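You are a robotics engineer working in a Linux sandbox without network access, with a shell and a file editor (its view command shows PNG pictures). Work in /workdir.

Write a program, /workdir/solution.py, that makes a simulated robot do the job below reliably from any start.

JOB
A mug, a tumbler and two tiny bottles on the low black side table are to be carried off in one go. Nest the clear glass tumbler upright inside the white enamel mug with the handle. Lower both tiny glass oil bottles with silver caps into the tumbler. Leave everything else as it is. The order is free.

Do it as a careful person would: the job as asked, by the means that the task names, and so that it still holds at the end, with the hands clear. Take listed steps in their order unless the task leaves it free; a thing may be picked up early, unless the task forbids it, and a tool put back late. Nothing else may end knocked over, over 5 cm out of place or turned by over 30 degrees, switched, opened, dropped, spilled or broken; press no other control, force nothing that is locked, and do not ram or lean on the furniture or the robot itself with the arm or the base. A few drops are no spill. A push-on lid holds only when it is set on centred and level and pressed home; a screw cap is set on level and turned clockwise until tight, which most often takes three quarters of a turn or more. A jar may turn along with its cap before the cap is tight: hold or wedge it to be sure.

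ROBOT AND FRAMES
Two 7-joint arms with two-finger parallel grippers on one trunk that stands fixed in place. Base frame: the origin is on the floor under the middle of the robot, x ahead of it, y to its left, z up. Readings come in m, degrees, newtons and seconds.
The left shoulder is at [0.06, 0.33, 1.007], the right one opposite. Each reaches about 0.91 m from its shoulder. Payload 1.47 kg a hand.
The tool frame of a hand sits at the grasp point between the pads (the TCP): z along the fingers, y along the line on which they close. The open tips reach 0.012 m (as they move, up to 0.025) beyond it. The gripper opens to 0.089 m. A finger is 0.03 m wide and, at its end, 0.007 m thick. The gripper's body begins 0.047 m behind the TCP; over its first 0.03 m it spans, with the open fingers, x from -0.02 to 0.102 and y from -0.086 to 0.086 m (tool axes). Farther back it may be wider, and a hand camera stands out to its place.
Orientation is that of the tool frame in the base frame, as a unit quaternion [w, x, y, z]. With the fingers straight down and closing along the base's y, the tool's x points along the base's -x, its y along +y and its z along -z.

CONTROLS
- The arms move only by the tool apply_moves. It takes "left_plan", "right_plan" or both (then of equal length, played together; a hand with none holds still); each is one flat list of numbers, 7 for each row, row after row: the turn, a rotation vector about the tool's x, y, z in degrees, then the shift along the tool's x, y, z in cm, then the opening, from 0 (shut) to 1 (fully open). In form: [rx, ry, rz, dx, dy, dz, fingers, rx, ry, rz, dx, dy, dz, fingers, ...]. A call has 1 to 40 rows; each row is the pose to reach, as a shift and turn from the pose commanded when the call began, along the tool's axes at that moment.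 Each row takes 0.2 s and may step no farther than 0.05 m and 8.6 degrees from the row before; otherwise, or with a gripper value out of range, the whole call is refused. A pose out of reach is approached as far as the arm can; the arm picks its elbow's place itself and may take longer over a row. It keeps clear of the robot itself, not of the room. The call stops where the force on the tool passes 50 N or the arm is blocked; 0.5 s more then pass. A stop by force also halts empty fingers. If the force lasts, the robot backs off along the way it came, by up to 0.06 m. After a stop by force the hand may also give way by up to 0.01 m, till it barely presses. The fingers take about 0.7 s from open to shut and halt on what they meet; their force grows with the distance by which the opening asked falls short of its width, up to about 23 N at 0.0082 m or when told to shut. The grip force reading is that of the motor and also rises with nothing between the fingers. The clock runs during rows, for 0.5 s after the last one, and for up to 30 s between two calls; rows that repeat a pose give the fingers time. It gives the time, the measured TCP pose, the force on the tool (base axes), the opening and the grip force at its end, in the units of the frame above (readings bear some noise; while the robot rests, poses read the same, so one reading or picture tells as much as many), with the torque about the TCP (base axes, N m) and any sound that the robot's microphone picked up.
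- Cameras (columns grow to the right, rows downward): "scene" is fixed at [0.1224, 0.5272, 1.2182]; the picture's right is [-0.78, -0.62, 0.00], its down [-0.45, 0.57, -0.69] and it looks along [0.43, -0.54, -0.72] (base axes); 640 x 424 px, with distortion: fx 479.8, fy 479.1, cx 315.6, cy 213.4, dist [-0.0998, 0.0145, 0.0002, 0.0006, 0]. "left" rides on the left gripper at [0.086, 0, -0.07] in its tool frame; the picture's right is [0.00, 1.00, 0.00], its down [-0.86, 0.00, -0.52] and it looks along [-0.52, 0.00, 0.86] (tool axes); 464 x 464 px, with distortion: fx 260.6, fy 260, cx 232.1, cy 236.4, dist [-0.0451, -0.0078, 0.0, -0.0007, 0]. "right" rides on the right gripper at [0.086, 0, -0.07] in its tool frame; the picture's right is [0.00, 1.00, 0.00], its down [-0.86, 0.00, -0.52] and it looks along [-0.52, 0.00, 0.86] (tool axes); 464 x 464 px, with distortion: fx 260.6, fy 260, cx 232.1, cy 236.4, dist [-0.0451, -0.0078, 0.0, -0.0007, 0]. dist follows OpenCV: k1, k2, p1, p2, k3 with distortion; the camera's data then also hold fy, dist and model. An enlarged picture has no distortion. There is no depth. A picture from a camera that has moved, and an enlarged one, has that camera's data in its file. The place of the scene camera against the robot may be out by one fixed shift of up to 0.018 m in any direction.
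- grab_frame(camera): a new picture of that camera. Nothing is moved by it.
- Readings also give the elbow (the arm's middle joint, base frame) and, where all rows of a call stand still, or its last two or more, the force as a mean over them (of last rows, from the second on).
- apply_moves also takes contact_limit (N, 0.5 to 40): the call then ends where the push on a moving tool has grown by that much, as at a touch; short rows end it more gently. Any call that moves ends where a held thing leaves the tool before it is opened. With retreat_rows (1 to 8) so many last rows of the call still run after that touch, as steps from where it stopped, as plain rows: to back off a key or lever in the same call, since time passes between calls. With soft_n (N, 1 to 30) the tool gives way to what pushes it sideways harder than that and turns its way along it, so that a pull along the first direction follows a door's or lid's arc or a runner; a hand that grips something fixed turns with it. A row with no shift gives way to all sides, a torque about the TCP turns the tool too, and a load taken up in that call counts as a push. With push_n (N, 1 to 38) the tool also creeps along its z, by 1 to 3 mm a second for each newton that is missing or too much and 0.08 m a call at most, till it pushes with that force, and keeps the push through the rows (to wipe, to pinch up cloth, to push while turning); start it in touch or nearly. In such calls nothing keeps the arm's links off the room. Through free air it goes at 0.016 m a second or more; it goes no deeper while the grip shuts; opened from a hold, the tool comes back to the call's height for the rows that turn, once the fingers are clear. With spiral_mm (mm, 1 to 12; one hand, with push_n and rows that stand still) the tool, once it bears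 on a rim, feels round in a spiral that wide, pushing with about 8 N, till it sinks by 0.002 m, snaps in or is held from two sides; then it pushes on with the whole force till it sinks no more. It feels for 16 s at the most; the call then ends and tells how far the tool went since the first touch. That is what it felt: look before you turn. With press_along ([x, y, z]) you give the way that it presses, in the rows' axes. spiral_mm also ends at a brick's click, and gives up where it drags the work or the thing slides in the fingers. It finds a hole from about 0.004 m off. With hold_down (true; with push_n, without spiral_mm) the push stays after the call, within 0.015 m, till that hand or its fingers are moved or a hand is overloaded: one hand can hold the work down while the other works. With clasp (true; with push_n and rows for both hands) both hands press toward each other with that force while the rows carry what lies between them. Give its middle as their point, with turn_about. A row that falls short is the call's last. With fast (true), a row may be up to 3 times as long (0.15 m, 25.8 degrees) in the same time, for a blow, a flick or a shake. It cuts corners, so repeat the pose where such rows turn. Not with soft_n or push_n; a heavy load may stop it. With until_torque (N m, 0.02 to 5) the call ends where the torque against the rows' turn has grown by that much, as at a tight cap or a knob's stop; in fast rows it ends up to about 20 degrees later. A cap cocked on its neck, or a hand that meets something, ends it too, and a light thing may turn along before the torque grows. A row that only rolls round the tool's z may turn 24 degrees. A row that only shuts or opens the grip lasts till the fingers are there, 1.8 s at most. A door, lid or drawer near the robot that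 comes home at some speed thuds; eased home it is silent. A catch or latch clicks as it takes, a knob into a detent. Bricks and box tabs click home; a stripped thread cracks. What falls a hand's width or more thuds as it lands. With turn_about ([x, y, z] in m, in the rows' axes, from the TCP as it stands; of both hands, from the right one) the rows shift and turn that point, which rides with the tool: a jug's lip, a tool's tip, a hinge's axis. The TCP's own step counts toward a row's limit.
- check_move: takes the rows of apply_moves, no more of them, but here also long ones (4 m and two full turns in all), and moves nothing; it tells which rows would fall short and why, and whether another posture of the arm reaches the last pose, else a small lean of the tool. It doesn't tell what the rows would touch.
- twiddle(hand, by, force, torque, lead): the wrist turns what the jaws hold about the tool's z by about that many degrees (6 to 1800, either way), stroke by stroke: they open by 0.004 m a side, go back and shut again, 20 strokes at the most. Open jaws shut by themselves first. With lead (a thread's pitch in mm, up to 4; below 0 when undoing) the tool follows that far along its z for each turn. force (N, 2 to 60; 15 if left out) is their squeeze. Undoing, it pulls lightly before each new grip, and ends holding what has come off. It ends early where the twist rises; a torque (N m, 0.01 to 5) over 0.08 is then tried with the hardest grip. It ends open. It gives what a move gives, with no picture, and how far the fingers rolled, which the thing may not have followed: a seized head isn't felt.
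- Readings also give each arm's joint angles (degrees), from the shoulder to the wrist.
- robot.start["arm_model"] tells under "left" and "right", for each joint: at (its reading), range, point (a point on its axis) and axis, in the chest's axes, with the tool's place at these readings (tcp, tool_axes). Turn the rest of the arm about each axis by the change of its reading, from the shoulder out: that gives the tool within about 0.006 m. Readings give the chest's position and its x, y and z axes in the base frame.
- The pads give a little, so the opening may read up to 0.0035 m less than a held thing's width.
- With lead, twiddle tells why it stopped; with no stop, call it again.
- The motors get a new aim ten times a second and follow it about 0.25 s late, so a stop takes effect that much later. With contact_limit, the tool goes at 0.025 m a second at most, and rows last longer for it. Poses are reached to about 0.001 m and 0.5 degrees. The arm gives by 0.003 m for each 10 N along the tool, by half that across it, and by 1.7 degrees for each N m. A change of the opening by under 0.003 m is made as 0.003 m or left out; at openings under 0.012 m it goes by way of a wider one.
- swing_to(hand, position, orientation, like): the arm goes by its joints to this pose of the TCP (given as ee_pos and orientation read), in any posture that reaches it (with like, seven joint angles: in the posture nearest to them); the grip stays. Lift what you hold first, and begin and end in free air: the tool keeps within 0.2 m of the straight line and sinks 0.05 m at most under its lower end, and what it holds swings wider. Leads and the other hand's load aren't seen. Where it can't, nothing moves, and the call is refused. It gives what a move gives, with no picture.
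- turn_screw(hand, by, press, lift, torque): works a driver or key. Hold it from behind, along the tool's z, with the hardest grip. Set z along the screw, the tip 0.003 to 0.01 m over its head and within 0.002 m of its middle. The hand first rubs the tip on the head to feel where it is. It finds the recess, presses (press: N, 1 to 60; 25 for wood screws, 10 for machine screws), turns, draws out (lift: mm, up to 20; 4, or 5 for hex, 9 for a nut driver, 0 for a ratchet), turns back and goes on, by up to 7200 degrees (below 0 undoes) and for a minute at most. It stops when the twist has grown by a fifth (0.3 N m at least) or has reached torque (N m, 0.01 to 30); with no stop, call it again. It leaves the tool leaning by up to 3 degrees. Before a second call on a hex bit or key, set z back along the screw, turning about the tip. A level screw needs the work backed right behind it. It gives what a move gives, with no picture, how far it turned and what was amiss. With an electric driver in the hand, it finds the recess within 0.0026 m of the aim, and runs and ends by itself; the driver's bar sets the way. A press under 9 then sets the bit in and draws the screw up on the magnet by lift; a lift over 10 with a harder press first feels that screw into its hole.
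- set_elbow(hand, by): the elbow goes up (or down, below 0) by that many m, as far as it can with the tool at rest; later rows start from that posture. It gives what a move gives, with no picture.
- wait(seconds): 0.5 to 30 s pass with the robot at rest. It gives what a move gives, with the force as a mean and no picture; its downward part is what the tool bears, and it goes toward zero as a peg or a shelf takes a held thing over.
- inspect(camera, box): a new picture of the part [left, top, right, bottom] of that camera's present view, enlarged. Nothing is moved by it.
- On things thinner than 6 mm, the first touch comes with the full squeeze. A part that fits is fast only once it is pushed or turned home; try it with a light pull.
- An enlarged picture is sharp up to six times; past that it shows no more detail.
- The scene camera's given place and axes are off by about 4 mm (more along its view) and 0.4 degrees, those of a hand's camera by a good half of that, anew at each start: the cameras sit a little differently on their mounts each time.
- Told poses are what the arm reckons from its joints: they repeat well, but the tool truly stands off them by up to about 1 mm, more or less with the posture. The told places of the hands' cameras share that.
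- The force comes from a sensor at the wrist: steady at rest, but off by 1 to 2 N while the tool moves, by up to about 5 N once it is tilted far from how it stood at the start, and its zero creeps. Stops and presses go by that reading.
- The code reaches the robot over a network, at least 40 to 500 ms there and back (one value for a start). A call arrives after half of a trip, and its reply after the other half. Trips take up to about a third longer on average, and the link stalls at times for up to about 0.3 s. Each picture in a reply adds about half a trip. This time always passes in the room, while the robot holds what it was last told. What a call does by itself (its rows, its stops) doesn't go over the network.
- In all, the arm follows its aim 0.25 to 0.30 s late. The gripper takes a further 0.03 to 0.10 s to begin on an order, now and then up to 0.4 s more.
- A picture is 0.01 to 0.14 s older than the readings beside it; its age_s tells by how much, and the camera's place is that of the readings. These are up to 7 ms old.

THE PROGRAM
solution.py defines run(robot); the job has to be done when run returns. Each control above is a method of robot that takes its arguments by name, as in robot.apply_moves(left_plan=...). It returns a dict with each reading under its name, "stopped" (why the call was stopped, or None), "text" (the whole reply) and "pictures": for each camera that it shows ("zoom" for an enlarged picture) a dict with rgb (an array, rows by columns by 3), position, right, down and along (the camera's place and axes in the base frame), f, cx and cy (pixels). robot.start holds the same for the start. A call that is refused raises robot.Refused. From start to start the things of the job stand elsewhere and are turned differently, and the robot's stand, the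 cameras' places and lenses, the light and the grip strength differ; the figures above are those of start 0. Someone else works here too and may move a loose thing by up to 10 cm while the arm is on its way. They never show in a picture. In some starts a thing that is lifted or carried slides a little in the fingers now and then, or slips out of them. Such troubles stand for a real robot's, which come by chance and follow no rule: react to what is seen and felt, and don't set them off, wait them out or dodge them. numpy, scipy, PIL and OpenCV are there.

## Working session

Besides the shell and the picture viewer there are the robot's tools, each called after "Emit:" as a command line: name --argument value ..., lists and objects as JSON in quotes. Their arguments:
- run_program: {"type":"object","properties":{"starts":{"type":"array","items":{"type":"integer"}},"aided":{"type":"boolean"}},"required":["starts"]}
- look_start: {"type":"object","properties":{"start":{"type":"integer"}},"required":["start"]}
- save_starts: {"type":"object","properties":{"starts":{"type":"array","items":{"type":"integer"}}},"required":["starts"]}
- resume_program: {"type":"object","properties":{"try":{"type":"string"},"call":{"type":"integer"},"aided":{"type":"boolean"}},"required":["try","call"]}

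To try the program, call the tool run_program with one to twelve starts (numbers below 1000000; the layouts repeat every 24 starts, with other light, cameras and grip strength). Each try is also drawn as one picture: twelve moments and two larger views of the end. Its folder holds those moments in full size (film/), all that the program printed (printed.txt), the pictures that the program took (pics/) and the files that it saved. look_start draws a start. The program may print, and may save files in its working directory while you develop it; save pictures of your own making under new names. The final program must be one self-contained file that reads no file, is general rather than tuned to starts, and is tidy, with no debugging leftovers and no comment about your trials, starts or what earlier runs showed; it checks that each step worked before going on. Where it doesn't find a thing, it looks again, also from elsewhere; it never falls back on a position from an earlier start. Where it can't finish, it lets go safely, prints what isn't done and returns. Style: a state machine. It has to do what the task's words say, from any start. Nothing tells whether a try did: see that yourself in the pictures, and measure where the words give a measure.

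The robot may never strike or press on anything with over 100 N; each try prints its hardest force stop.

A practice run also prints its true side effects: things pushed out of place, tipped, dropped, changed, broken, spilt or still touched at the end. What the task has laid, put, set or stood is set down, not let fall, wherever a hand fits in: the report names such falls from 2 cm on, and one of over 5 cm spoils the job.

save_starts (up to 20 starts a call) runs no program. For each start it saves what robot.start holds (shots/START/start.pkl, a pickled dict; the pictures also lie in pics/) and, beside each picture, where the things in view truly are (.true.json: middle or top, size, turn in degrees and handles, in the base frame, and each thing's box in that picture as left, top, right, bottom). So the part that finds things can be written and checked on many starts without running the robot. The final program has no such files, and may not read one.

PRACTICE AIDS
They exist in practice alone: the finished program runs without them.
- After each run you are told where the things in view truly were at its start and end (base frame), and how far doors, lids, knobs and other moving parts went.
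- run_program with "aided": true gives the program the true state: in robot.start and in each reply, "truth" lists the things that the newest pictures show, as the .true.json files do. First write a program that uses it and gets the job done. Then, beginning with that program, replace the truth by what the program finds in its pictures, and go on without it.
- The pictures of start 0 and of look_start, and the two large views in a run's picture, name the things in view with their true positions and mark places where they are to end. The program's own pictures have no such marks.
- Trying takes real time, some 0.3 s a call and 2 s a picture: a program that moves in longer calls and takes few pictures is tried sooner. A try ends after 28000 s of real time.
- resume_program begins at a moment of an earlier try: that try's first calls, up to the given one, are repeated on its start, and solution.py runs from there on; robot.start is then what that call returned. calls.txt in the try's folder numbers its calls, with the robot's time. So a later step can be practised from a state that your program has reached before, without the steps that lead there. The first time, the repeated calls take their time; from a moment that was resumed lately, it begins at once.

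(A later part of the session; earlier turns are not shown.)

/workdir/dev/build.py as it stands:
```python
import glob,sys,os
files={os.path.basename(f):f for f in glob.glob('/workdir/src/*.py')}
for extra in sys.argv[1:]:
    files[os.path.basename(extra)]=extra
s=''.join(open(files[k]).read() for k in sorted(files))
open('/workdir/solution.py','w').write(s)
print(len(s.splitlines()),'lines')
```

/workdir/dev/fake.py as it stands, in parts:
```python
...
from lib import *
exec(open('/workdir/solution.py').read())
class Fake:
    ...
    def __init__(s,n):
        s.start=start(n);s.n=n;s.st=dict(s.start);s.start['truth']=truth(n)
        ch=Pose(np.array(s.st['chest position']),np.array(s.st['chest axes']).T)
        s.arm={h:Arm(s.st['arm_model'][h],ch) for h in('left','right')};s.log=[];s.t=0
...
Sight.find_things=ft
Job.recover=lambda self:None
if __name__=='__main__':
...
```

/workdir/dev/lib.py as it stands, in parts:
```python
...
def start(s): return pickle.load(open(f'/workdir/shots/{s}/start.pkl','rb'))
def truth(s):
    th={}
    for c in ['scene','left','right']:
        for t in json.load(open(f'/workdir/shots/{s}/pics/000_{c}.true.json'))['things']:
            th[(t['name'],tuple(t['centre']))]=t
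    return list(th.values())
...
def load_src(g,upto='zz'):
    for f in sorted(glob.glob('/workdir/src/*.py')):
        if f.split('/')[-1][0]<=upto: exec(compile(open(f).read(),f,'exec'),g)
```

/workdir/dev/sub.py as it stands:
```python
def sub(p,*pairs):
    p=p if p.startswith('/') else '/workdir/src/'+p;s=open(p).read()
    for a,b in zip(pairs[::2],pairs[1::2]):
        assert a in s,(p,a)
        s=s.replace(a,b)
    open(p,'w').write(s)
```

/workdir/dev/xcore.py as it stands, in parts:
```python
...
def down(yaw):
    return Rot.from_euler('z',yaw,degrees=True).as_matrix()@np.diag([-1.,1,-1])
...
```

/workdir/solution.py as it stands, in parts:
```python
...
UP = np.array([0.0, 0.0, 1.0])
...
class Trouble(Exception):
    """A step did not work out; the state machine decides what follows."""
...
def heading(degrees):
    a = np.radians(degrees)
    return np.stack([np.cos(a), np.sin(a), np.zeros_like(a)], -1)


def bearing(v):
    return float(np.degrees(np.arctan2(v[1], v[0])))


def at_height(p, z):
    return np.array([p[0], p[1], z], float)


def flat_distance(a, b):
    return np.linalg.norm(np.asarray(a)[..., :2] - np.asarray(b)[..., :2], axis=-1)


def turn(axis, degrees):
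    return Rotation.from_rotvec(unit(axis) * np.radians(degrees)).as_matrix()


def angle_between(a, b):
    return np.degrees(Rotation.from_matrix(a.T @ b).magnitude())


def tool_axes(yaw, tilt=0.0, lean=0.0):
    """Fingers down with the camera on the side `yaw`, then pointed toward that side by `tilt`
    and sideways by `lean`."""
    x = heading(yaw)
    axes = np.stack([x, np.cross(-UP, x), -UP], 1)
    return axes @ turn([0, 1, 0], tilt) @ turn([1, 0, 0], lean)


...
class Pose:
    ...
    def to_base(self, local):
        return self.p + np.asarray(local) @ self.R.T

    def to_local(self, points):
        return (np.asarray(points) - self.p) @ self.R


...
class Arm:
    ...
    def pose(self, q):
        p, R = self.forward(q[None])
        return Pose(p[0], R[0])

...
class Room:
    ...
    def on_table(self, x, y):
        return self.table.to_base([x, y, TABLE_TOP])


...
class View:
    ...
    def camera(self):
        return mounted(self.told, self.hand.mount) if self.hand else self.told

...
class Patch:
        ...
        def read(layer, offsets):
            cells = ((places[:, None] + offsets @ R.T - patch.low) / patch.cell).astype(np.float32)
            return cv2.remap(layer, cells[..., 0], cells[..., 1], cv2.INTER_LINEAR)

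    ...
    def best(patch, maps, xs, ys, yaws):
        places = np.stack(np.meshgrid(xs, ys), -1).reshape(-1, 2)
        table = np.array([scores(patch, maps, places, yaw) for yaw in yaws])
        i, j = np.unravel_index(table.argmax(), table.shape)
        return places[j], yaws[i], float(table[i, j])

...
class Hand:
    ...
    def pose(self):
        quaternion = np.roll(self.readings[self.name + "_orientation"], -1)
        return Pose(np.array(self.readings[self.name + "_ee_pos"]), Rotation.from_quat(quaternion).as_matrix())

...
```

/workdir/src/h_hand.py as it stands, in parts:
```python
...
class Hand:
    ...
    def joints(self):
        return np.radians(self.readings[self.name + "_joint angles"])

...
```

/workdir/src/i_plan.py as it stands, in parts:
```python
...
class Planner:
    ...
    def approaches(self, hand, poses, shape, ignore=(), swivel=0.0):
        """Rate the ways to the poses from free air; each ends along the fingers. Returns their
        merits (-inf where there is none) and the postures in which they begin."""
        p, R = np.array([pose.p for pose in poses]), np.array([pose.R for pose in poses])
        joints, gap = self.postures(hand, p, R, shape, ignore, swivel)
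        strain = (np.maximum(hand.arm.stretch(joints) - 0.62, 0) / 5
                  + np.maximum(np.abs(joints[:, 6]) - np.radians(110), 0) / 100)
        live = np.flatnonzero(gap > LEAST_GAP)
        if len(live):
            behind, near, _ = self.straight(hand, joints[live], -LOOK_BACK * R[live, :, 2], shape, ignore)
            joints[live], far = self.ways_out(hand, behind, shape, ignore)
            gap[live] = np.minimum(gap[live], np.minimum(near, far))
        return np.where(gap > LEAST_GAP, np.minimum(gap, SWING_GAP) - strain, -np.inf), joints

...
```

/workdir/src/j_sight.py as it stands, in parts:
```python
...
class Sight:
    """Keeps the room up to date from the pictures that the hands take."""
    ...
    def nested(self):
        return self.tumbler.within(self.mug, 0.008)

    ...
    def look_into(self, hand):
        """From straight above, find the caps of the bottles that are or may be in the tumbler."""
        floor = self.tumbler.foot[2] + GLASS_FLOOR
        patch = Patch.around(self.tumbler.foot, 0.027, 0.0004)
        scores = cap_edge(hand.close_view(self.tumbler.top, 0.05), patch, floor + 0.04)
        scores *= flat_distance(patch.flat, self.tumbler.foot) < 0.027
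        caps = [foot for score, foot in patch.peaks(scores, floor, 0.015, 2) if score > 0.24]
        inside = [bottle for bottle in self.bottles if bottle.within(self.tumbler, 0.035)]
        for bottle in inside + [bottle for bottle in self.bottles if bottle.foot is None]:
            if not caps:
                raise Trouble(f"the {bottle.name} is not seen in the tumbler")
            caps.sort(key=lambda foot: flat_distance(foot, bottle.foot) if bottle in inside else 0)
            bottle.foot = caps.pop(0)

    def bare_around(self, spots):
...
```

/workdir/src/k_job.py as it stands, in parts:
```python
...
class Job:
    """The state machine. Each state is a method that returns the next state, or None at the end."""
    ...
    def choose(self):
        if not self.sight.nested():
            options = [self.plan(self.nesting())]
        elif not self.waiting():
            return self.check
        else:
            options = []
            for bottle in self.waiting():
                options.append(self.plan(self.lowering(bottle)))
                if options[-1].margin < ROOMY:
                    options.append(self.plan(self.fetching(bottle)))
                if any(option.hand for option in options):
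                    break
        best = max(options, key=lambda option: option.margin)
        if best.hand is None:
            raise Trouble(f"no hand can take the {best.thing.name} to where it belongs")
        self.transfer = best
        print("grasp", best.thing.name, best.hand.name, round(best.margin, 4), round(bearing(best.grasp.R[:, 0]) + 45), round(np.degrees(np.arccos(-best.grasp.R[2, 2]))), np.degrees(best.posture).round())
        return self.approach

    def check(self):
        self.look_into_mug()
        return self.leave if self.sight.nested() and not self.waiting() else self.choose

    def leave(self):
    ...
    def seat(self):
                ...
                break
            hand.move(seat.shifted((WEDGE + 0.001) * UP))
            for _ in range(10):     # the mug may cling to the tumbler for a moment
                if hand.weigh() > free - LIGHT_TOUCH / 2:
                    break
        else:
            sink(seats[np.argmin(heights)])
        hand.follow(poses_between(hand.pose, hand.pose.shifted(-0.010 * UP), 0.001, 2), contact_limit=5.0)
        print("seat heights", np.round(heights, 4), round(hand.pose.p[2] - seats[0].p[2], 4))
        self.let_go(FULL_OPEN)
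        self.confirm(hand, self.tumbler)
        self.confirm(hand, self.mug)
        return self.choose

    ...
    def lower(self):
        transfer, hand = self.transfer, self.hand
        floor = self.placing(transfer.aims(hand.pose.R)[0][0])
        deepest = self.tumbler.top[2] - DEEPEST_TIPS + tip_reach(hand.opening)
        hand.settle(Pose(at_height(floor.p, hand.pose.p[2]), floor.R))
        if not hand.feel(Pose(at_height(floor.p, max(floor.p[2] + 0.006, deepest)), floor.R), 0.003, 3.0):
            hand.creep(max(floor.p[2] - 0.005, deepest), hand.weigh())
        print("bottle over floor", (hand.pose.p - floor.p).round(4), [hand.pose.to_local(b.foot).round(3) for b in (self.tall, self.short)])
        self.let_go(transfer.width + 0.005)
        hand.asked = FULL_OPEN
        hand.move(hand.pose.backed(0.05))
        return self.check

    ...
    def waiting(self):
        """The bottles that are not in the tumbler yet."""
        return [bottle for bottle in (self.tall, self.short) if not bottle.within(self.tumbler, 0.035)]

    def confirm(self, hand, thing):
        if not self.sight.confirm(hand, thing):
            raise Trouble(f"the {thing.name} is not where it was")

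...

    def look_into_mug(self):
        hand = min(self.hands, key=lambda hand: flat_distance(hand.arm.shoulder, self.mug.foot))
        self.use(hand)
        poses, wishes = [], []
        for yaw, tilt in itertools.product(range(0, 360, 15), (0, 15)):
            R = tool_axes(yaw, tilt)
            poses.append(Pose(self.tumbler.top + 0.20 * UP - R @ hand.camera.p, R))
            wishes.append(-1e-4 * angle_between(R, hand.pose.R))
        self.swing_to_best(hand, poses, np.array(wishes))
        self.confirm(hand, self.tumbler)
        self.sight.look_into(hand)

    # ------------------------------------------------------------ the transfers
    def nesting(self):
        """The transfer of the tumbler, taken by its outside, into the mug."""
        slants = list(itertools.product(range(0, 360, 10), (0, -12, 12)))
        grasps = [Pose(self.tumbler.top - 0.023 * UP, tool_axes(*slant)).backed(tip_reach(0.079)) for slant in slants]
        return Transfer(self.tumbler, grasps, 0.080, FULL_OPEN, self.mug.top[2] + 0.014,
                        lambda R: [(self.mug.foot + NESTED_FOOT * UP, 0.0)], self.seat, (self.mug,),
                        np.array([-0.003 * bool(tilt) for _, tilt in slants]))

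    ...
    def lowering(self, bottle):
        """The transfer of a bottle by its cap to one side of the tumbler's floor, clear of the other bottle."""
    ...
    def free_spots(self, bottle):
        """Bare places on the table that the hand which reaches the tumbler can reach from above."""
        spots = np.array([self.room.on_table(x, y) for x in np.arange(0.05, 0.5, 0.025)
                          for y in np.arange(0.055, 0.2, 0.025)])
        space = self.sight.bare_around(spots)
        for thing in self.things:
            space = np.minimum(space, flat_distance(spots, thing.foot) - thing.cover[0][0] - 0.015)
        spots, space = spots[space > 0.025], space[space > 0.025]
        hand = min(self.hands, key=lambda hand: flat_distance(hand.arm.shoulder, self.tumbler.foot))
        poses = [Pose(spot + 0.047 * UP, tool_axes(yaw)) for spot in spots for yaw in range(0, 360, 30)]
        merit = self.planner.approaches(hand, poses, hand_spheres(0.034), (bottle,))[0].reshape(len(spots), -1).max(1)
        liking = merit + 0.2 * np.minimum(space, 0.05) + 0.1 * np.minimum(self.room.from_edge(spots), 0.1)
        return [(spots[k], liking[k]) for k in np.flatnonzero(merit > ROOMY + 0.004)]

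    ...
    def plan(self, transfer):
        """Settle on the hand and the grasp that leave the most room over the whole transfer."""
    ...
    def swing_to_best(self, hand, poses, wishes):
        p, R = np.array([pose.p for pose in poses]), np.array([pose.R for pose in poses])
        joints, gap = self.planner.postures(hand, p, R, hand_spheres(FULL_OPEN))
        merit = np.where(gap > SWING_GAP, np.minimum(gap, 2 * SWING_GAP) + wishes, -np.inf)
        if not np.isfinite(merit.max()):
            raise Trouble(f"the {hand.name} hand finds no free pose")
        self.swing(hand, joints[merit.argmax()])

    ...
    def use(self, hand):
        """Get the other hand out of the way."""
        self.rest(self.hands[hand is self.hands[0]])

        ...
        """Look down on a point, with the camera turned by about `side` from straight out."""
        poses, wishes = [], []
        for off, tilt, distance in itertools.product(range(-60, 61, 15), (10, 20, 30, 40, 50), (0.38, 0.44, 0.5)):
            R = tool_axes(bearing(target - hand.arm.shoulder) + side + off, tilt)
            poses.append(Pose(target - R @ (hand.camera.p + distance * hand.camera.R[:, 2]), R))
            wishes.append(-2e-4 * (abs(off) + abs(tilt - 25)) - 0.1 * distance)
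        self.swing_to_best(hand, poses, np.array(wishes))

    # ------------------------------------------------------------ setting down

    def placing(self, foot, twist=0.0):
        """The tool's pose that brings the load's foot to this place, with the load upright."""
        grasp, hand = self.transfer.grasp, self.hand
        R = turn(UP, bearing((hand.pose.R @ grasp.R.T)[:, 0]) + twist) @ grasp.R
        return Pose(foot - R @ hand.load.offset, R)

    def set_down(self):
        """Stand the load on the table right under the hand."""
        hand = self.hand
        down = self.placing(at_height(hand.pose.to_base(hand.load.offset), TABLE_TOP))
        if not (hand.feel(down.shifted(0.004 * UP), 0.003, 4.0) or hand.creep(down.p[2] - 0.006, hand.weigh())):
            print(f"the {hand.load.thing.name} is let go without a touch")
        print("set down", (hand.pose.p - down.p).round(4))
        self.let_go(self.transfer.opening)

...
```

```bash
cd /workdir/dev; PYTHONPATH=. python3 - <<'E'
from sub import sub
sub('k_job.py','''        print("grasp", best.thing.name, best.hand.name, round(best.margin, 4), round(bearing(best.grasp.R[:, 0]) + 45), round(np.degrees(np.arccos(-best.grasp.R[2, 2]))), np.degrees(best.posture).round())
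''','',
'''        print("seat heights", np.round(heights, 4), round(hand.pose.p[2] - seats[0].p[2], 4))
''','',
'''        print("bottle over floor", (hand.pose.p - floor.p).round(4), [hand.pose.to_local(b.foot).round(3) for b in (self.tall, self.short)])
''','',
'''        print("set down", (hand.pose.p - down.p).round(4))
''','',
'''            for bottle in self.waiting():
                options.append(self.plan(self.lowering(bottle)))''','''            for bottle in found:
                options.append(self.plan(self.lowering(bottle)))''',
'''        if not self.sight.nested():
            options = [self.plan(self.nesting())]
        elif not self.waiting():
''','''        found = [bottle for bottle in self.waiting() if bottle.foot is not None]
        if not self.sight.nested():
            options = [self.plan(self.nesting())]
        elif not found:
''',
'''        for thing in self.things:
            space = np.minimum(''','''        for thing in (thing for thing in self.things if thing.foot is not None):
            space = np.minimum(''',
'''        self.look_into_mug()
        return self.leave if self.sight.nested() and not self.waiting() else self.choose
''','''        self.look_into_mug()
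        return self.choose if self.waiting() else self.leave
''')
sub('j_sight.py','''        for bottle in inside + [bottle for bottle in self.bottles if bottle.foot is None]:
            if not caps:
                raise Trouble(f"the {bottle.name} is not seen in the tumbler")
            caps.sort(key=lambda foot: flat_distance(foot, bottle.foot) if bottle in inside else 0)
            bottle.foot = caps.pop(0)
''','''        sought = inside + [bottle for bottle in self.bottles if bottle.foot is None]
        while caps and sought:
            bottle = sought.pop(0)
            caps.sort(key=lambda foot: flat_distance(foot, bottle.foot) if bottle in inside else 0)
            bottle.foot = caps.pop(0)
        return sought
''','''find the caps of the bottles that are or may be in the tumbler."""''','''find the caps of the bottles that are or may be in the tumbler.
        Returns those of them that are not seen."""''')
sub('k_job.py','''        self.look_into_mug()
        return self.choose if self.waiting() else self.leave
''','''        hand = self.nearest_hand(self.mug)
        self.go_over_mug(hand)
        self.confirm(hand, self.tumbler)
        unseen = self.sight.look_into(hand)
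        if any(bottle.foot is not None for bottle in self.waiting()):
            return self.choose
        if unseen:
            raise Trouble(f"the {unseen[0].name} is not seen in the tumbler")
        return self.leave
''',
'''    def look_into_mug(self):
        hand = min(self.hands, key=lambda hand: flat_distance(hand.arm.shoulder, self.mug.foot))
        self.use(hand)
        poses, wishes = [], []
        for yaw, tilt in itertools.product(range(0, 360, 15), (0, 15)):
            R = tool_axes(yaw, tilt)
            poses.append(Pose(self.tumbler.top + 0.20 * UP - R @ hand.camera.p, R))
            wishes.append(-1e-4 * angle_between(R, hand.pose.R))
        self.swing_to_best(hand, poses, np.array(wishes))
        self.confirm(hand, self.tumbler)
        self.sight.look_into(hand)
''','''    def nearest_hand(self, thing):
        return min(self.hands, key=lambda hand: flat_distance(hand.arm.shoulder, thing.foot))
''',
'''        hand = min(self.hands, key=lambda hand: flat_distance(hand.arm.shoulder, self.tumbler.foot))
''','''        hand = self.nearest_hand(self.tumbler)
''',
'''    # ------------------------------------------------------------ setting down
''','''    def go_over_mug(self, hand):
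        """Bring the camera straight over the nested tumbler."""
        self.use(hand)
        poses, wishes = [], []
        for yaw, tilt in itertools.product(range(0, 360, 15), (0, 15)):
            R = tool_axes(yaw, tilt)
            poses.append(Pose(self.tumbler.top + 0.20 * UP - R @ hand.camera.p, R))
            wishes.append(-1e-4 * angle_between(R, hand.pose.R))
        self.swing_to_best(hand, poses, np.array(wishes))

    # ------------------------------------------------------------ setting down
''')
E
mkdir -p wrap; cat > wrap/z_dev.py <<'E'


# ---- development only
import pickle
KNOWN, LOG, NOW = {}, [], {}


def _absorb(readings):
    for t in readings.get("truth", []):
        n = t["name"]
        if n == "small oil bottle":
            n = "tall bottle" if max(t["size"]) > 0.03 else "short bottle"
        n = {"enamel mug": "mug", "hand cream tube": "tube", "wire head massager": "massager"}.get(n, n)
        if "foot_top_z" in t and n in ("mug", "tumbler", "tall bottle", "short bottle", "tube", "massager"):
            c = np.array([*t["centre"][:2], t["foot_top_z"][0]])
            if n == "mug":
                c = c - 0.016 * heading(t["yaw"])
            KNOWN[n] = (c, t["tilt"], t["yaw"])
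    readings["truth"] = []


def _err(thing):
    if thing.foot is None:
        return f"{thing.name} None"
    if thing.name not in KNOWN:
        return f"{thing.name} {thing.foot.round(3)}"
    c, tilt, _ = KNOWN[thing.name]
    return f"{thing.name} {(1000 * (thing.foot - c)).round().astype(int)}" + (f" TILT {tilt}" if tilt > 4 else "")


def _wrap(cls, name, after=None, before=None):
    f = getattr(cls, name)

    def g(self, *a, **k):
        if before:
            before(self, *a)
        r = None
        try:
            r = f(self, *a, **k)
            return r
        finally:
            if after:
                after(self, r, *a)
    g.__name__ = name
    setattr(cls, name, g)


def _note(v, r, picture, hand):
    _absorb(hand.readings)
    LOG.append(dict(kind=NOW.get("state"), thing=NOW.get("thing"), expected=NOW.get("expected"), hand=hand.name, rgb=v.rgb.astype(np.uint8), tool=(v.tool.p, v.tool.R),
                    told=(v.camera.p, v.camera.R), focal=v.focal, centre=v.centre, dist=v.dist, visible=v.visible > 0, known=dict(KNOWN), clock=hand.readings["clock"], loaded=bool(getattr(hand, "load", None))))


def _state(name):
    def before(job, *a):
        NOW.update(state=name, thing=None)
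    return before


_wrap(View, "__init__", _note)
_wrap(Hand, "call", lambda h, r, *a: _absorb(h.readings))
for _n in "orient survey choose check leave approach grip carry seek seat stand lower recover give_up".split():
    _wrap(Job, _n, before=_state(_n))
_wrap(Job, "choose", lambda j, r: r and r.__name__ == "approach" and print(f"[{j.hand.readings['clock']:.0f}] plan", j.transfer.thing.name, j.transfer.finish.__name__, j.hand.name, round(j.transfer.margin, 4),
      round(bearing(j.transfer.grasp.R[:, 0]) + 45), round(np.degrees(np.arccos(-j.transfer.grasp.R[2, 2]))), np.degrees(j.transfer.posture).round().astype(int)))
_wrap(Job, "let_go", before=lambda j, *a: print("   let go", j.hand.load.thing.name, j.room.table.to_local(j.hand.pose.to_base(j.hand.load.offset)).round(4), "true", j.hand.load.thing.name in KNOWN and j.room.table.to_local(KNOWN[j.hand.load.thing.name][0]).round(4)))
_wrap(Sight, "find_things", lambda s, r, *a: print("   survey", *[_err(t) for t in s.room.things]))
_wrap(Sight, "find_table", lambda s, r, *a: s.room.table and print("   table", s.room.table.p.round(3), round(bearing(s.room.table.R[:, 0]), 1)))
_wrap(Sight, "confirm", lambda s, r, h, t: print("   confirm", r, _err(t)), lambda s, h, t: NOW.update(thing=t.name, expected=t.foot))
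_wrap(Sight, "find_mug_again", lambda s, r, h: print("   mug again", r, _err(s.mug)))
_wrap(Sight, "look_into", lambda s, r, h: print("   into", *[_err(t) for t in s.bottles], r and [b.name for b in r]))
_wrap(Job, "run", lambda j, r: pickle.dump(LOG, open("log.pkl", "wb")))
E
python3 - <<'E'
import re
s=open('/workdir/dev/fake.py').read()
a=s.index('def confirm(self');b=s.index("Job.recover=")
s=s[:a]+'''def _true(self):
    k={}
    for t in self.hands[0].robot.truth:
        n=t['name']
        if n=='small oil bottle': n='tall bottle' if max(t['size'])>0.03 else 'short bottle'
        if n=='enamel mug': k['mug']=at_height(t['centre'],0.45)-0.016*heading(t['yaw'])
        else: k[n]=at_height(t['centre'],0.45)
    return k
def _table(self,views):
    R=turn(UP,-45);self.room.table=Pose(at_height(_true(self)['mug'],0)-R@[0.085,0.258,0],R)
def _things(self,views):
    k=_true(self);k.update(tube=self.room.on_table(0.35,0.098),massager=self.room.on_table(0.496,0.213))
    k.update({n:self.room.on_table(*p) for n,p in MOVED.items()})
    for t in self.room.things:
        if t.foot is None: t.foot=k[t.name]
def _confirm(self,hand,thing):
    if thing.name.endswith('bottle') and thing.foot[2]<0.455: thing.foot[2]=0.45
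    if thing.name=='tumbler' and thing.foot[2]>0.455: thing.foot[2]=0.471
    return True
MOVED={}
Sight.find_table,Sight.find_things,Sight.confirm=_table,_things,_confirm
Sight.look_into=lambda *a:[]
Sight.bare_around=lambda self,spots:flat_distance(spots,self.room.on_table(0.127,0.118))-0.04
_choose=Job.choose
def choose(j):
    r=_choose(j)
    if r.__name__=='approach': print('  plan',j.transfer.thing.name,j.transfer.finish.__name__,j.hand.name,round(j.transfer.margin,4),round(bearing(j.transfer.grasp.R[:,0])+45),round(np.degrees(np.arccos(-j.transfer.grasp.R[2,2]))),np.degrees(j.transfer.posture).round().astype(int))
    return r
Job.choose=choose
'''+s[b:]
s=s.replace("s.start['truth']=truth(n)","s.truth=truth(n)").replace("exec(open('/workdir/solution.py').read())","load_src(globals())")
open('/workdir/dev/fake.py','w').write(s)
E
python3 fake.py 0 9 6
```

```text
=== start 0
  plan tumbler seat left 0.012 -75 0 [ 24  43   0 114   0  23 -96]
  plan tall bottle stand right 0.0051 80 45 [  8  68   0 118 -24 -51  -4]
the tall bottle is let go without a touch
  plan tall bottle lower left 0.012 60 0 [ 24  39   0 130   0  11  39]
  plan short bottle stand right 0.0129 50 45 [ 24  70   0 117  17 -52   3]
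the short bottle is let go without a touch
  plan short bottle lower left 0.012 45 0 [ 33  44   0 123   0  13  33]
The tumbler is nested in the mug and both bottles are in the tumbler.
mGsGmGsGssGssGsGsssGsGsGsmmmmmmmmmmmmmmmmmmmmmmmmmmmmmmmmmmmmmmmmmssssssmmmmmmmmmmmmmmmmmmmmmmmmmmssssssmmmmmmmmmmmmmmmmmmmmmmmmmmmmmmssssssmmmmmmmmmmmmmmmmmmmmmmmmmmsssssmmmmmmmmmmmmmmss 8.7
=== start 9
  plan tumbler seat left 0.0095 -75 0 [ 35  53   0  92   0  35 -85]
  plan tall bottle stand right 0.0025 80 45 [  3  75  26 106   2 -39 -36]
the tall bottle is let go without a touch
  plan tall bottle lower left 0.012 60 0 [ 10  39   0 129   0  12  25]
  plan short bottle stand right 0.0052 50 35 [ 57  75 -26  82 124  -2 -74]
   SHORT right
   SHORT right
   SHORT right
   SHORT right
   SHORT right
   SHORT right
   SHORT right
   SHORT right
   SHORT right
   SHORT right
   SHORT right
   SHORT right
the short bottle is let go without a touch
  plan short bottle lower left 0.012 105 0 [32 68  0 70  0 42 92]
The tumbler is nested in the mug and both bottles are in the tumbler.
mGsGmGsGsssGssGssGsssGsGsGsmmmmmmmmmmmmmmmmmmmmmmmmmmmmmmmmmmmmmmmmmmssssssmmmmmmmmmmmmmmmmmmmmmmmmmmsssssmmmmmmmmmmmmmmmmmmmmmmmmmmmmmmsssssmmmmmmmmmmmmmmmmmmmmmmmmmmmmssssssmmmmmmmmmmmmmmss 12.5
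=== start 6
  plan tumbler seat left 0.012 -55 0 [ 16  25   0 164   0  -8 -84]
  plan tall bottle stand right 0.0047 80 45 [ 45  69   0 112  10 -46   0]
the tall bottle is let go without a touch
  plan tall bottle lower left 0.012 -60 0 [ 29  45   0 115   0  20 -77]
  plan short bottle stand left 0.0129 50 45 [ 54  72   0 106  61 -44  -3]
the short bottle is let go without a touch
  plan short bottle lower left 0.012 -60 0 [ 32  44   0 123   0  13 -73]
The tumbler is nested in the mug and both bottles are in the tumbler.
mGsGmGsGssGssGssGsssGsGsGsmmmmmmmmmmmmmmmmmmmmmmmmmmmmmmmmmmmmmmmmmsssssmmmmmmmmmmmmmmmmmmmmmmmmmmssssssmmmmmmmmmmmmmmmmmmmmmmmmmmmmmmssssmmmmmmmmmmmmmmmmmmmmmmmmmmssmmmmmmmmmmmmmmss 10.4
```

```bash
cd /workdir/dev; PYTHONPATH=. python3 - <<'E'
from sub import sub
sub('i_plan.py','''                  + np.maximum(np.abs(joints[:, 6]) - np.radians(110), 0) / 100)''','''                  + np.maximum(np.abs(joints[:, [4, 6]]) - np.radians([70, 110]), 0).sum(1) / 100)''')
E
python3 fake.py 9 6 | uniq -c | cut -c1-150; grep grasp ../runs/014_start9/printed.txt; python3 build.py wrap/z_dev.py
```

```text
      1 === start 9
      1   plan tumbler seat left 0.0095 -75 0 [ 35  53   0  92   0  35 -85]
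      1   plan tall bottle stand right 0.0025 80 45 [  3  75  26 106   2 -39 -36]
      1 the tall bottle is let go without a touch
      1   plan tall bottle lower left 0.012 60 0 [ 10  39   0 129   0  12  25]
      1   plan short bottle stand right 0.0052 50 35 [ 57  75 -26  82 124  -2 -74]
     12    SHORT right
      1 the short bottle is let go without a touch
      1   plan short bottle lower left 0.012 105 0 [32 68  0 70  0 42 92]
      1 The tumbler is nested in the mug and both bottles are in the tumbler.
      1 mGsGmGsGsssGssGssGsssGsGsGsmmmmmmmmmmmmmmmmmmmmmmmmmmmmmmmmmmmmmmmmmmssssssmmmmmmmmmmmmmmmmmmmmmmmmmmsssssmmmmmmmmmmmmmmmmmmmmmmmmmmmmmmsssssm
      1 === start 6
      1   plan tumbler seat left 0.012 -55 0 [ 16  25   0 164   0  -8 -84]
      1   plan tall bottle stand right 0.0047 80 45 [ 45  69   0 112  10 -46   0]
      1 the tall bottle is let go without a touch
      1   plan tall bottle lower left 0.012 -60 0 [ 29  45   0 115   0  20 -77]
      1   plan short bottle stand left 0.0129 50 45 [ 54  72   0 106  61 -44  -3]
      1 the short bottle is let go without a touch
      1   plan short bottle lower left 0.012 -60 0 [ 32  44   0 123   0  13 -73]
      1 The tumbler is nested in the mug and both bottles are in the tumbler.
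      1 mGsGmGsGssGssGssGsssGsGsGsmmmmmmmmmmmmmmmmmmmmmmmmmmmmmmmmmmmmmmmmmsssssmmmmmmmmmmmmmmmmmmmmmmmmmmssssssmmmmmmmmmmmmmmmmmmmmmmmmmmmmmmssssmmmm
grasp tumbler left 0.0083 105 0 [35. 53.  0. 92. -0. 35. 95.]
grasp tumbler left 0.0082 -55 12 [ 37.  55.   0.  89. -16.  43. -51.]
grasp tall bottle right 0.0025 80 45 [  3.  75.  26. 106.   2. -39. -36.]
grasp tall bottle left 0.012 60 0 [ 10.  39.   0. 129.  -0.  12.  25.]
grasp short bottle right 0.0052 50 35 [ 57.  75. -26.  82. 124.  -2. -74.]
grasp short bottle left 0.012 105 0 [32. 69.  0. 69. -0. 42. 92.]
1535 lines
```

```bash
cd /workdir/dev; PYTHONPATH=. python3 - <<'E'
from sub import sub
sub('i_plan.py','''                  + np.maximum(np.abs(joints[:, [4, 6]]) - np.radians([70, 110]), 0).sum(1) / 100)''','''                  + np.maximum(np.abs(joints[:, 6]) - np.radians(110), 0) / 100)''')
E
python3 build.py wrap/z_dev.py
```

```text
1535 lines
```

Emit:
run_program --starts '[99,105,101,106]' --aided true

```text
start 99: the program ran to its end; ended at 369 s after 260 calls; force stops 0; side effects: none; picture: runs/016_start99/film.png
truly, at the start (base frame, m): tumbler middle [0.42, 0.013, 0.496], turned -56.0 degrees; enamel mug middle [0.527, 0.223, 0.49], turned 135.0 degrees; small oil bottle middle [0.753, -0.187, 0.461], turned -135.0 degrees; small oil bottle middle [0.735, -0.148, 0.47], turned -135.0 degrees; hand cream tube middle [0.613, -0.089, 0.553], turned -75.0 degrees; mixer channel one fader middle [0.782, -0.311, 0.786], slid to 0.045 (shut 0.0, open 0.06); phone handset middle [0.764, 0.108, 0.586], turned -47.0 degrees; hand cream cap middle [0.613, -0.089, 0.462], turned -75.0 degrees; wire head massager middle [0.797, -0.111, 0.585], turned -135.0 degrees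; mixer channel one mute key middle [0.811, -0.282, 0.793], slid to -0.0 (shut 0.0, open 0.002); mixer channel two fader middle [0.801, -0.331, 0.786], slid to 0.045 (shut 0.0, open 0.06); mixer channel one pan knob middle [0.829, -0.264, 0.81], turned to -0.0 degrees (shut -135.0, open 135.0); oil bottle cap middle [0.735, -0.148, 0.495], turned -135.0 degrees; mixer channel two mute key middle [0.83, -0.302, 0.793], slid to -0.0 (shut 0.0, open 0.002); mixer channel three fader middle [0.791, -0.38, 0.773], slid to -0.0 (shut 0.0, open 0.06); floor lamp middle [0.346, 0.403, 0.904], turned -45.0 degrees
truly, at the end (base frame, m): tumbler middle [0.537, 0.212, 0.531], turned -44.0 degrees; enamel mug middle [0.528, 0.223, 0.49], turned 131.0 degrees; small oil bottle middle [0.547, 0.2, 0.508], turned -136.0 degrees; small oil bottle middle [0.524, 0.226, 0.517], turned -77.0 degrees; floor lamp middle [0.346, 0.403, 0.904], turned -45.0 degrees
truly, parts that move: mixer channel one fader slides from 0 (shut) to 60 (open) mm: 45 at the start, 45 to 45 on the way, 45 at the end; mixer channel one mute key slides from 0 (shut) to 2 (open) mm: -0 at the start, -0 to -0 on the way, -0 at the end; mixer channel two fader slides from 0 (shut) to 60 (open) mm: 45 at the start, 45 to 45 on the way, 45 at the end; mixer channel one pan knob turns from -135 (shut) to 135 (open) degrees: -0 at the start, -0 to -0 on the way, -0 at the end; mixer channel two mute key slides from 0 (shut) to 2 (open) mm: -0 at the start, -0 to -0 on the way, -0 at the end; mixer channel three fader slides from 0 (shut) to 60 (open) mm: -0 at the start, -0 to -0 on the way, -0 at the end; mixer channel one bass knob turns from -135 (shut) to 135 (open) degrees: -0 at the start, -0 to -0 on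 the way, -0 at the end; mixer channel two pan knob turns from -135 (shut) to 135 (open) degrees: -0 at the start, -0 to -0 on the way, -0 at the end
   table [0.297 0.085 0.   ] -45.0
   survey mug [0 1 0] tumbler [0 1 0] tall bottle [-1  0  0] short bottle [-1  0  0] tube [ -2   2 -26] TILT 180 massager [-1  1  0]
[42] plan tumbler seat left 0.012 95 0 [ 71  44 -26 121  44  26  60]
   confirm False tumbler [-76  60   0]
approach: the tumbler is not where it was
   survey mug [0 1 0] tumbler [1 1 0] tall bottle [-1  0  0] short bottle [-1  0  0] tube [ -2   2 -26] TILT 180 massager [-1  1  0]
[84] plan tumbler seat left 0.012 75 0 [ 64  54 -26  97  36  37  48]
   confirm True tumbler [ 0 -1  0]
   confirm True mug [-1  0  0]
   let go tumbler [0.0814 0.2549 0.4887] true [0.0812 0.2549 0.485 ]
   confirm True tumbler [0 0 0]
   confirm True mug [1 1 0]
[186] plan tall bottle stand right 0.0043 90 35 [  15   58    0   98  111   18 -137]
   confirm True tall bottle [1 0 0]
   let go tall bottle [0.1752 0.1803 0.4498] true [0.176 0.18  0.45 ]
   confirm True tall bottle [0 1 0]
[231] plan tall bottle lower left 0.012 -30 0 [ 52  55 -26 103  41  33 -75]
   confirm True tall bottle [ 0 -1  0]
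   confirm True mug [0 1 0]
   confirm True tumbler [-1  0 -2]
   let go tall bottle [0.0636 0.2561 0.4967] true [0.0629 0.2549 0.497 ]
   confirm True tumbler [-1  0 -5]
   into tall bottle [-3  3 -7] short bottle [-1  0  0] []
[281] plan short bottle stand right 0.0119 50 45 [ 11  71   0 108   6 -45   0]
   confirm True short bottle [ 0 -1  0]
   let go short bottle [0.2264 0.1305 0.4502] true [0.2262 0.1312 0.45  ]
   confirm True short bottle [0 0 0]
[322] plan short bottle lower left 0.012 30 0 [ 56  60 -26  95  41  35  -8]
   confirm True short bottle [0 0 0]
   confirm True mug [0 0 0]
   confirm True tumbler [-1  0 -1]
   let go short bottle [0.0977 0.2543 0.5051] true [0.0982 0.2549 0.505 ]
   confirm True tumbler [ 1  1 -3]
   into tall bottle [ 0  0 -5] short bottle [-1  1 -5] []
The tumbler is nested in the mug and both bottles are in the tumbler.

start 105: the program ran to its end; ended at 366 s after 246 calls; force stops 0; side effects: none; picture: runs/016_start105/film.png
truly, at the start (base frame, m): tumbler middle [0.622, -0.015, 0.496], turned 139.0 degrees; enamel mug middle [0.491, 0.4, 0.49], turned 135.0 degrees; small oil bottle middle [0.718, -0.01, 0.461], turned -135.0 degrees; small oil bottle middle [0.7, 0.028, 0.47], turned -135.0 degrees; mixer channel one fader middle [0.747, -0.134, 0.786], slid to 0.045 (shut 0.0, open 0.06); mixer channel three fader middle [0.755, -0.204, 0.773], slid to -0.0 (shut 0.0, open 0.06); phone handset middle [0.729, 0.284, 0.586], turned -47.0 degrees; mixer channel two fader middle [0.766, -0.154, 0.786], slid to 0.045 (shut 0.0, open 0.06); hand cream tube middle [0.578, 0.088, 0.553], turned -75.0 degrees; mixer channel four fader middle [0.775, -0.223, 0.773], slid to -0.0 (shut 0.0,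 open 0.06); mixer channel one mute key middle [0.775, -0.106, 0.793], slid to -0.0 (shut 0.0, open 0.002); mixer channel two mute key middle [0.795, -0.125, 0.793], slid to -0.0 (shut 0.0, open 0.002); mixer channel five fader middle [0.794, -0.242, 0.773], slid to -0.0 (shut 0.0, open 0.06); mixer channel one pan knob middle [0.794, -0.087, 0.81], turned to -0.0 degrees (shut -135.0, open 135.0); mixer channel three mute key middle [0.814, -0.144, 0.793], slid to -0.0 (shut 0.0, open 0.002); desk phone messages key middle [0.798, 0.249, 0.584], slid to -0.0 (shut 0.0, open 0.002)
truly, at the end (base frame, m): tumbler middle [0.502, 0.388, 0.518], turned 164.0 degrees; enamel mug middle [0.49, 0.398, 0.49], turned 138.0 degrees; small oil bottle middle [0.501, 0.371, 0.495], turned 158.0 degrees; small oil bottle middle [0.501, 0.406, 0.504], turned -134.0 degrees; floor lamp middle [0.311, 0.58, 0.904], turned -45.0 degrees; oil bottle cap middle [0.501, 0.405, 0.529], turned -134.0 degrees
truly, parts that move: mixer channel one fader slides from 0 (shut) to 60 (open) mm: 45 at the start, 45 to 45 on the way, 45 at the end; mixer channel three fader slides from 0 (shut) to 60 (open) mm: -0 at the start, -0 to -0 on the way, -0 at the end; mixer channel two fader slides from 0 (shut) to 60 (open) mm: 45 at the start, 45 to 45 on the way, 45 at the end; mixer channel four fader slides from 0 (shut) to 60 (open) mm: -0 at the start, -0 to -0 on the way, -0 at the end; mixer channel one mute key slides from 0 (shut) to 2 (open) mm: -0 at the start, -0 to -0 on the way, -0 at the end; mixer channel two mute key slides from 0 (shut) to 2 (open) mm: -0 at the start, -0 to -0 on the way, -0 at the end; mixer channel five fader slides from 0 (shut) to 60 (open) mm: -0 at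 the start, -0 to -0 on the way, -0 at the end; mixer channel one pan knob turns from -135 (shut) to 135 (open) degrees: -0 at the start, -0 to -0 on the way, -0 at the end
   table [0.266 0.263 0.   ] -45.0
   survey mug [-2  0  0] tumbler [ 3 -2  0] tall bottle [-1  0  0] short bottle [-3 -1  0] tube [  0  -1 -26] TILT 180 massager [-2  1  0]
[42] plan tumbler seat left 0.0082 -75 0 [ 35  54   0  91   0  35 -85]
   confirm True tumbler [ 0 -2  0]
   confirm True mug [ 0 -1  0]
   let go tumbler [0.0828 0.2598 0.4719] true [0.082 0.26  0.471]
   confirm True tumbler [-1 -1  0]
   confirm True mug [-2 -1  0]
[167] plan tall bottle stand right 0.0024 80 45 [  3  75  26 107   3 -40 -36]
   confirm True tall bottle [ 0 -1  0]
   let go tall bottle [0.2245 0.1045 0.4499] true [0.2255 0.1052 0.45  ]
   confirm True tall bottle [ 0 -1  0]
[209] plan tall bottle lower left 0.012 -45 0 [ 20  41   0 126   0  14 -70]
   confirm True tall bottle [ 0 -2  0]
   confirm True mug [-1 -1  0]
   confirm True tumbler [0 0 0]
   let go tall bottle [0.0706 0.2721 0.4837] true [0.07   0.2721 0.484 ]
   confirm True tumbler [ 0 -1  0]
   into tall bottle [-2  2 -2] short bottle [-3 -1  0] []
[258] plan short bottle stand right 0.0002 50 35 [  23   63    0   89 -118   12  133]
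   confirm True short bottle [ 0 -1  0]
   let go short bottle [0.2256 0.13   0.45  ] true [0.2249 0.13   0.45  ]
   confirm True short bottle [ 0 -1  0]
[314] plan short bottle lower left 0.012 30 0 [ 17  44   0 124   0  12   2]
   confirm True short bottle [0 0 0]
   confirm True mug [ 0 -1  0]
   confirm True tumbler [ 0 -1  0]
   let go short bottle [0.0941 0.2472 0.4932] true [0.0939 0.2479 0.493 ]
   confirm True tumbler [ 0 -1  0]
   into tall bottle [-1  0 -2] short bottle [ 1 -1 -1] []
The tumbler is nested in the mug and both bottles are in the tumbler.

start 101: the program ran to its end; ended at 318 s after 217 calls; force stops 0; side effects: none; picture: runs/016_start101/film.png
truly, at the start (base frame, m): tumbler middle [0.486, 0.156, 0.496], turned -80.0 degrees; enamel mug middle [0.421, 0.329, 0.49], turned 135.0 degrees; small oil bottle middle [0.647, -0.081, 0.461], turned -135.0 degrees; small oil bottle middle [0.629, -0.042, 0.47], turned -135.0 degrees; mixer channel one bass knob middle [0.747, -0.134, 0.82], turned to -0.0 degrees (shut -135.0, open 135.0); mixer channel one mid knob middle [0.77, -0.111, 0.83], turned to -0.0 degrees (shut -135.0, open 135.0); mixer channel one fader middle [0.676, -0.205, 0.786], slid to 0.045 (shut 0.0, open 0.06); mixer channel two bass knob middle [0.766, -0.154, 0.82], turned to -0.0 degrees (shut -135.0, open 135.0); mixer channel one treble knob middle [0.793, -0.088, 0.841], turned to -0.0 degrees (shut -135.0, open 135.0); mixer channel two fader middle [0.695, -0.225, 0.786], slid to 0.045 (shut 0.0, open 0.06); mixer channel one cue knob middle [0.816, -0.065, 0.851], turned to -135.0 degrees (shut -135.0, open 135.0); mixer channel three bass knob middle [0.785, -0.173, 0.82], turned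 to -0.0 degrees (shut -135.0, open 135.0); mixer channel four bass knob middle [0.805, -0.193, 0.82], turned to -0.0 degrees (shut -135.0, open 135.0); mixer channel three fader middle [0.684, -0.274, 0.773], slid to -0.0 (shut 0.0, open 0.06); wire head massager middle [0.691, -0.005, 0.585], turned -135.0 degrees; mixer channel four fader middle [0.704, -0.294, 0.773], slid to -0.0 (shut 0.0, open 0.06)
truly, at the end (base frame, m): tumbler middle [0.431, 0.319, 0.518], turned -43.0 degrees; enamel mug middle [0.42, 0.329, 0.49], turned 137.0 degrees; small oil bottle middle [0.431, 0.304, 0.495], turned -91.0 degrees; small oil bottle middle [0.432, 0.337, 0.504], turned -105.0 degrees; floor lamp middle [0.24, 0.509, 0.904], turned -45.0 degrees; oil bottle cap middle [0.432, 0.337, 0.529], turned -105.0 degrees; wall calendar middle [0.699, 0.41, 1.22], its own corners [[0.502, 0.609, 0.777], [0.897, 0.213, 0.777], [0.896, 0.212, 1.662], [0.501, 0.608, 1.662]], 3% lying open; oil bottle cap middle [0.431, 0.304, 0.509], turned -91.0 degrees
truly, parts that move: mixer channel one bass knob turns from -135 (shut) to 135 (open) degrees: -0 at the start, -0 to -0 on the way, -0 at the end; mixer channel one mid knob turns from -135 (shut) to 135 (open) degrees: -0 at the start, -0 to -0 on the way, -0 at the end; mixer channel one fader slides from 0 (shut) to 60 (open) mm: 45 at the start, 45 to 45 on the way, 45 at the end; mixer channel two bass knob turns from -135 (shut) to 135 (open) degrees: -0 at the start, -0 to -0 on the way, -0 at the end; mixer channel one treble knob turns from -135 (shut) to 135 (open) degrees: -0 at the start, -0 to -0 on the way, -0 at the end; mixer channel two fader slides from 0 (shut) to 60 (open) mm: 45 at the start, 45 to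 45 on the way, 45 at the end; mixer channel one cue knob turns from -135 (shut) to 135 (open) degrees: -135 at the start, -135 to -135 on the way, -135 at the end; mixer channel three bass knob turns from -135 (shut) to 135 (open) degrees: -0 at the start, -0 to -0 on the way, -0 at the end
   table [0.193 0.195 0.   ] -45.0
   survey mug [-1  0  0] tumbler [ 2 -1  0] tall bottle [0 0 0] short bottle [-1  0  0] tube [ -1   0 -26] TILT 180 massager [ 0 -1  0]
[47] plan tumbler seat left 0.012 -85 0 [  22   37    0  127    0   16 -108]
   confirm True tumbler [ 0 -1  0]
   confirm True mug [0 1 0]
   let go tumbler [0.0818 0.2591 0.4718] true [0.0804 0.2598 0.471 ]
   confirm True tumbler [1 0 0]
   confirm True mug [ 0 -1  0]
[134] plan tall bottle stand right 0.0053 80 45 [ 16  68   0 123 -16 -55  -4]
   confirm True tall bottle [ 0 -1  0]
   let go tall bottle [0.1997 0.1057 0.4502] true [0.1992 0.1057 0.45  ]
   confirm True tall bottle [-1  0  0]
[177] plan tall bottle lower left 0.012 -45 0 [ 31  36   0 138   0   6 -59]
   confirm True tall bottle [ 0 -1  0]
   confirm True mug [-1  0  0]
   confirm True tumbler [0 0 0]
   let go tall bottle [0.0693 0.2716 0.4836] true [0.0691 0.2726 0.484 ]
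   confirm True tumbler [0 1 0]
   into tall bottle [-1  3 -1] short bottle [-1  0  0] []
[232] plan short bottle stand right 0.0123 50 45 [ 33  70   0 120  24 -54   5]
   confirm True short bottle [ 0 -1  0]
   let go short bottle [0.1994 0.1044 0.4501] true [0.1985 0.105  0.45  ]
   confirm True short bottle [ 0 -1  0]
[273] plan short bottle lower left 0.012 -30 0 [ 30  39   0 138   0   3 -45]
   confirm True short bottle [ 1 -1  0]
   confirm True mug [0 0 0]
   confirm True tumbler [0 0 0]
   let go short bottle [0.0924 0.2469 0.4928] true [0.091  0.2478 0.493 ]
   confirm True tumbler [0 1 0]
   into tall bottle [-1  3 -1] short bottle [ 0  1 -2] []
The tumbler is nested in the mug and both bottles are in the tumbler.

start 106: the program ran to its end; ended at 380 s after 274 calls; force stops 0; side effects: none; picture: runs/016_start106/film.png
truly, at the start (base frame, m): tumbler middle [0.266, 0.17, 0.496], turned 121.0 degrees; enamel mug middle [0.35, 0.4, 0.49], turned 135.0 degrees; small oil bottle middle [0.576, -0.01, 0.461], turned -135.0 degrees; small oil bottle middle [0.559, 0.028, 0.47], turned -135.0 degrees; mixer channel one mute key middle [0.634, -0.106, 0.793], slid to -0.0 (shut 0.0, open 0.002); mixer channel one fader middle [0.605, -0.134, 0.786], slid to 0.045 (shut 0.0, open 0.06); mixer channel one pan knob middle [0.653, -0.087, 0.81], turned to -0.0 degrees (shut -135.0, open 135.0); mixer channel two mute key middle [0.653, -0.125, 0.793], slid to -0.0 (shut 0.0, open 0.002); mixer channel one bass knob middle [0.676, -0.064, 0.82], turned to -0.0 degrees (shut -135.0, open 135.0); mixer channel two fader middle [0.625, -0.154, 0.786], slid to 0.045 (shut 0.0, open 0.06); mixer channel two pan knob middle [0.672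, -0.106, 0.81], turned to -0.0 degrees (shut -135.0, open 135.0); mixer channel two bass knob middle [0.695, -0.083, 0.82], turned to -0.0 degrees (shut -135.0, open 135.0); mixer channel one mid knob middle [0.699, -0.04, 0.83], turned to -0.0 degrees (shut -135.0, open 135.0); mixer channel three mute key middle [0.673, -0.144, 0.793], slid to -0.0 (shut 0.0, open 0.002); mixer channel three pan knob middle [0.691, -0.126, 0.81], turned to -0.0 degrees (shut -135.0, open 135.0); mixer channel two mid knob middle [0.719, -0.06, 0.83], turned to -0.0 degrees (shut -135.0, open 135.0)
truly, at the end (base frame, m): tumbler middle [0.361, 0.39, 0.518], turned 89.0 degrees; enamel mug middle [0.349, 0.4, 0.49], turned 141.0 degrees; small oil bottle middle [0.361, 0.373, 0.495], turned -77.0 degrees; small oil bottle middle [0.361, 0.408, 0.504], turned -105.0 degrees; floor lamp middle [0.17, 0.58, 0.904], turned -45.0 degrees; wall calendar middle [0.628, 0.481, 1.22], its own corners [[0.431, 0.68, 0.777], [0.827, 0.284, 0.777], [0.826, 0.283, 1.662], [0.43, 0.679, 1.662]], 3% lying open; phone handset middle [0.587, 0.284, 0.586], turned -47.0 degrees; oil bottle cap middle [0.361, 0.408, 0.529], turned -105.0 degrees; oil bottle cap middle [0.361, 0.373, 0.509], turned -77.0 degrees
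truly, parts that move: mixer channel one mute key slides from 0 (shut) to 2 (open) mm: -0 at the start, -0 to -0 on the way, -0 at the end; mixer channel one fader slides from 0 (shut) to 60 (open) mm: 45 at the start, 45 to 45 on the way, 45 at the end; mixer channel one pan knob turns from -135 (shut) to 135 (open) degrees: -0 at the start, -0 to -0 on the way, -0 at the end; mixer channel two mute key slides from 0 (shut) to 2 (open) mm: -0 at the start, -0 to -0 on the way, -0 at the end; mixer channel one bass knob turns from -135 (shut) to 135 (open) degrees: -0 at the start, -0 to -0 on the way, -0 at the end; mixer channel two fader slides from 0 (shut) to 60 (open) mm: 45 at the start, 45 to 45 on the way, 45 at the end; mixer channel two pan knob turns from -135 (shut) to 135 (open) degrees: -0 at the start, -0 to -0 on the way, -0 at the end; mixer channel two bass knob turns from -135 (shut) to 135 (open) degrees: -0 at the start, -0 to -0 on the way, -0 at the end
   table [0.125 0.263 0.   ] -45.0
   survey mug [-1  0  0] tumbler [ 1 -1  0] tall bottle [-1  1  0] short bottle [0 0 0] tube [ -1  -1 -26] TILT 180 massager [-1  0  0]
[47] plan tumbler seat left 0.012 -85 0 [ 49  29 -26 156 -77 -13 -26]
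   confirm True tumbler [ 0 -1  0]
   confirm True mug [-1  1  0]
   let go tumbler [0.0801 0.2597 0.4721] true [0.0804 0.2598 0.472 ]
   confirm True tumbler [ 0  0 -1]
   confirm True mug [-2  0  0]
[192] plan tall bottle stand right 0.0051 80 35 [ 34  59   0 130  -1 -44   0]
   confirm True tall bottle [0 0 0]
   let go tall bottle [0.4493 0.0557 0.4501] true [0.4502 0.0555 0.45  ]
   confirm True tall bottle [0 0 0]
[229] plan tall bottle lower left 0.012 -75 0 [ 40  49   0 107   0  24 -80]
   confirm True tall bottle [-1 -1  0]
   confirm True mug [-1 -1  0]
   confirm True tumbler [ 0  0 -1]
   let go tall bottle [0.0688 0.2716 0.4835] true [0.0677 0.2726 0.484 ]
   confirm True tumbler [ 0  0 -1]
   into tall bottle [ 0  1 -2] short bottle [0 0 0] []
[290] plan short bottle stand right 0.0107 55 45 [ 47  70   0 124  31 -56  10]
   confirm True short bottle [ 0 -1  0]
   let go short bottle [0.1753 0.1799 0.4499] true [0.1745 0.1799 0.45  ]
   confirm True short bottle [0 0 0]
[336] plan short bottle lower left 0.012 -45 0 [ 10  36   0 153   0  -9 -80]
   confirm True short bottle [ 0 -1  0]
   confirm True mug [-1 -1  0]
   confirm True tumbler [ 0 -1 -1]
   let go short bottle [0.0932 0.247  0.4939] true [0.0924 0.2478 0.494 ]
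   confirm True tumbler [-1  0 -1]
   into tall bottle [-1  1 -2] short bottle [ 0  0 -2] []
The tumbler is nested in the mug and both bottles are in the tumbler.
```

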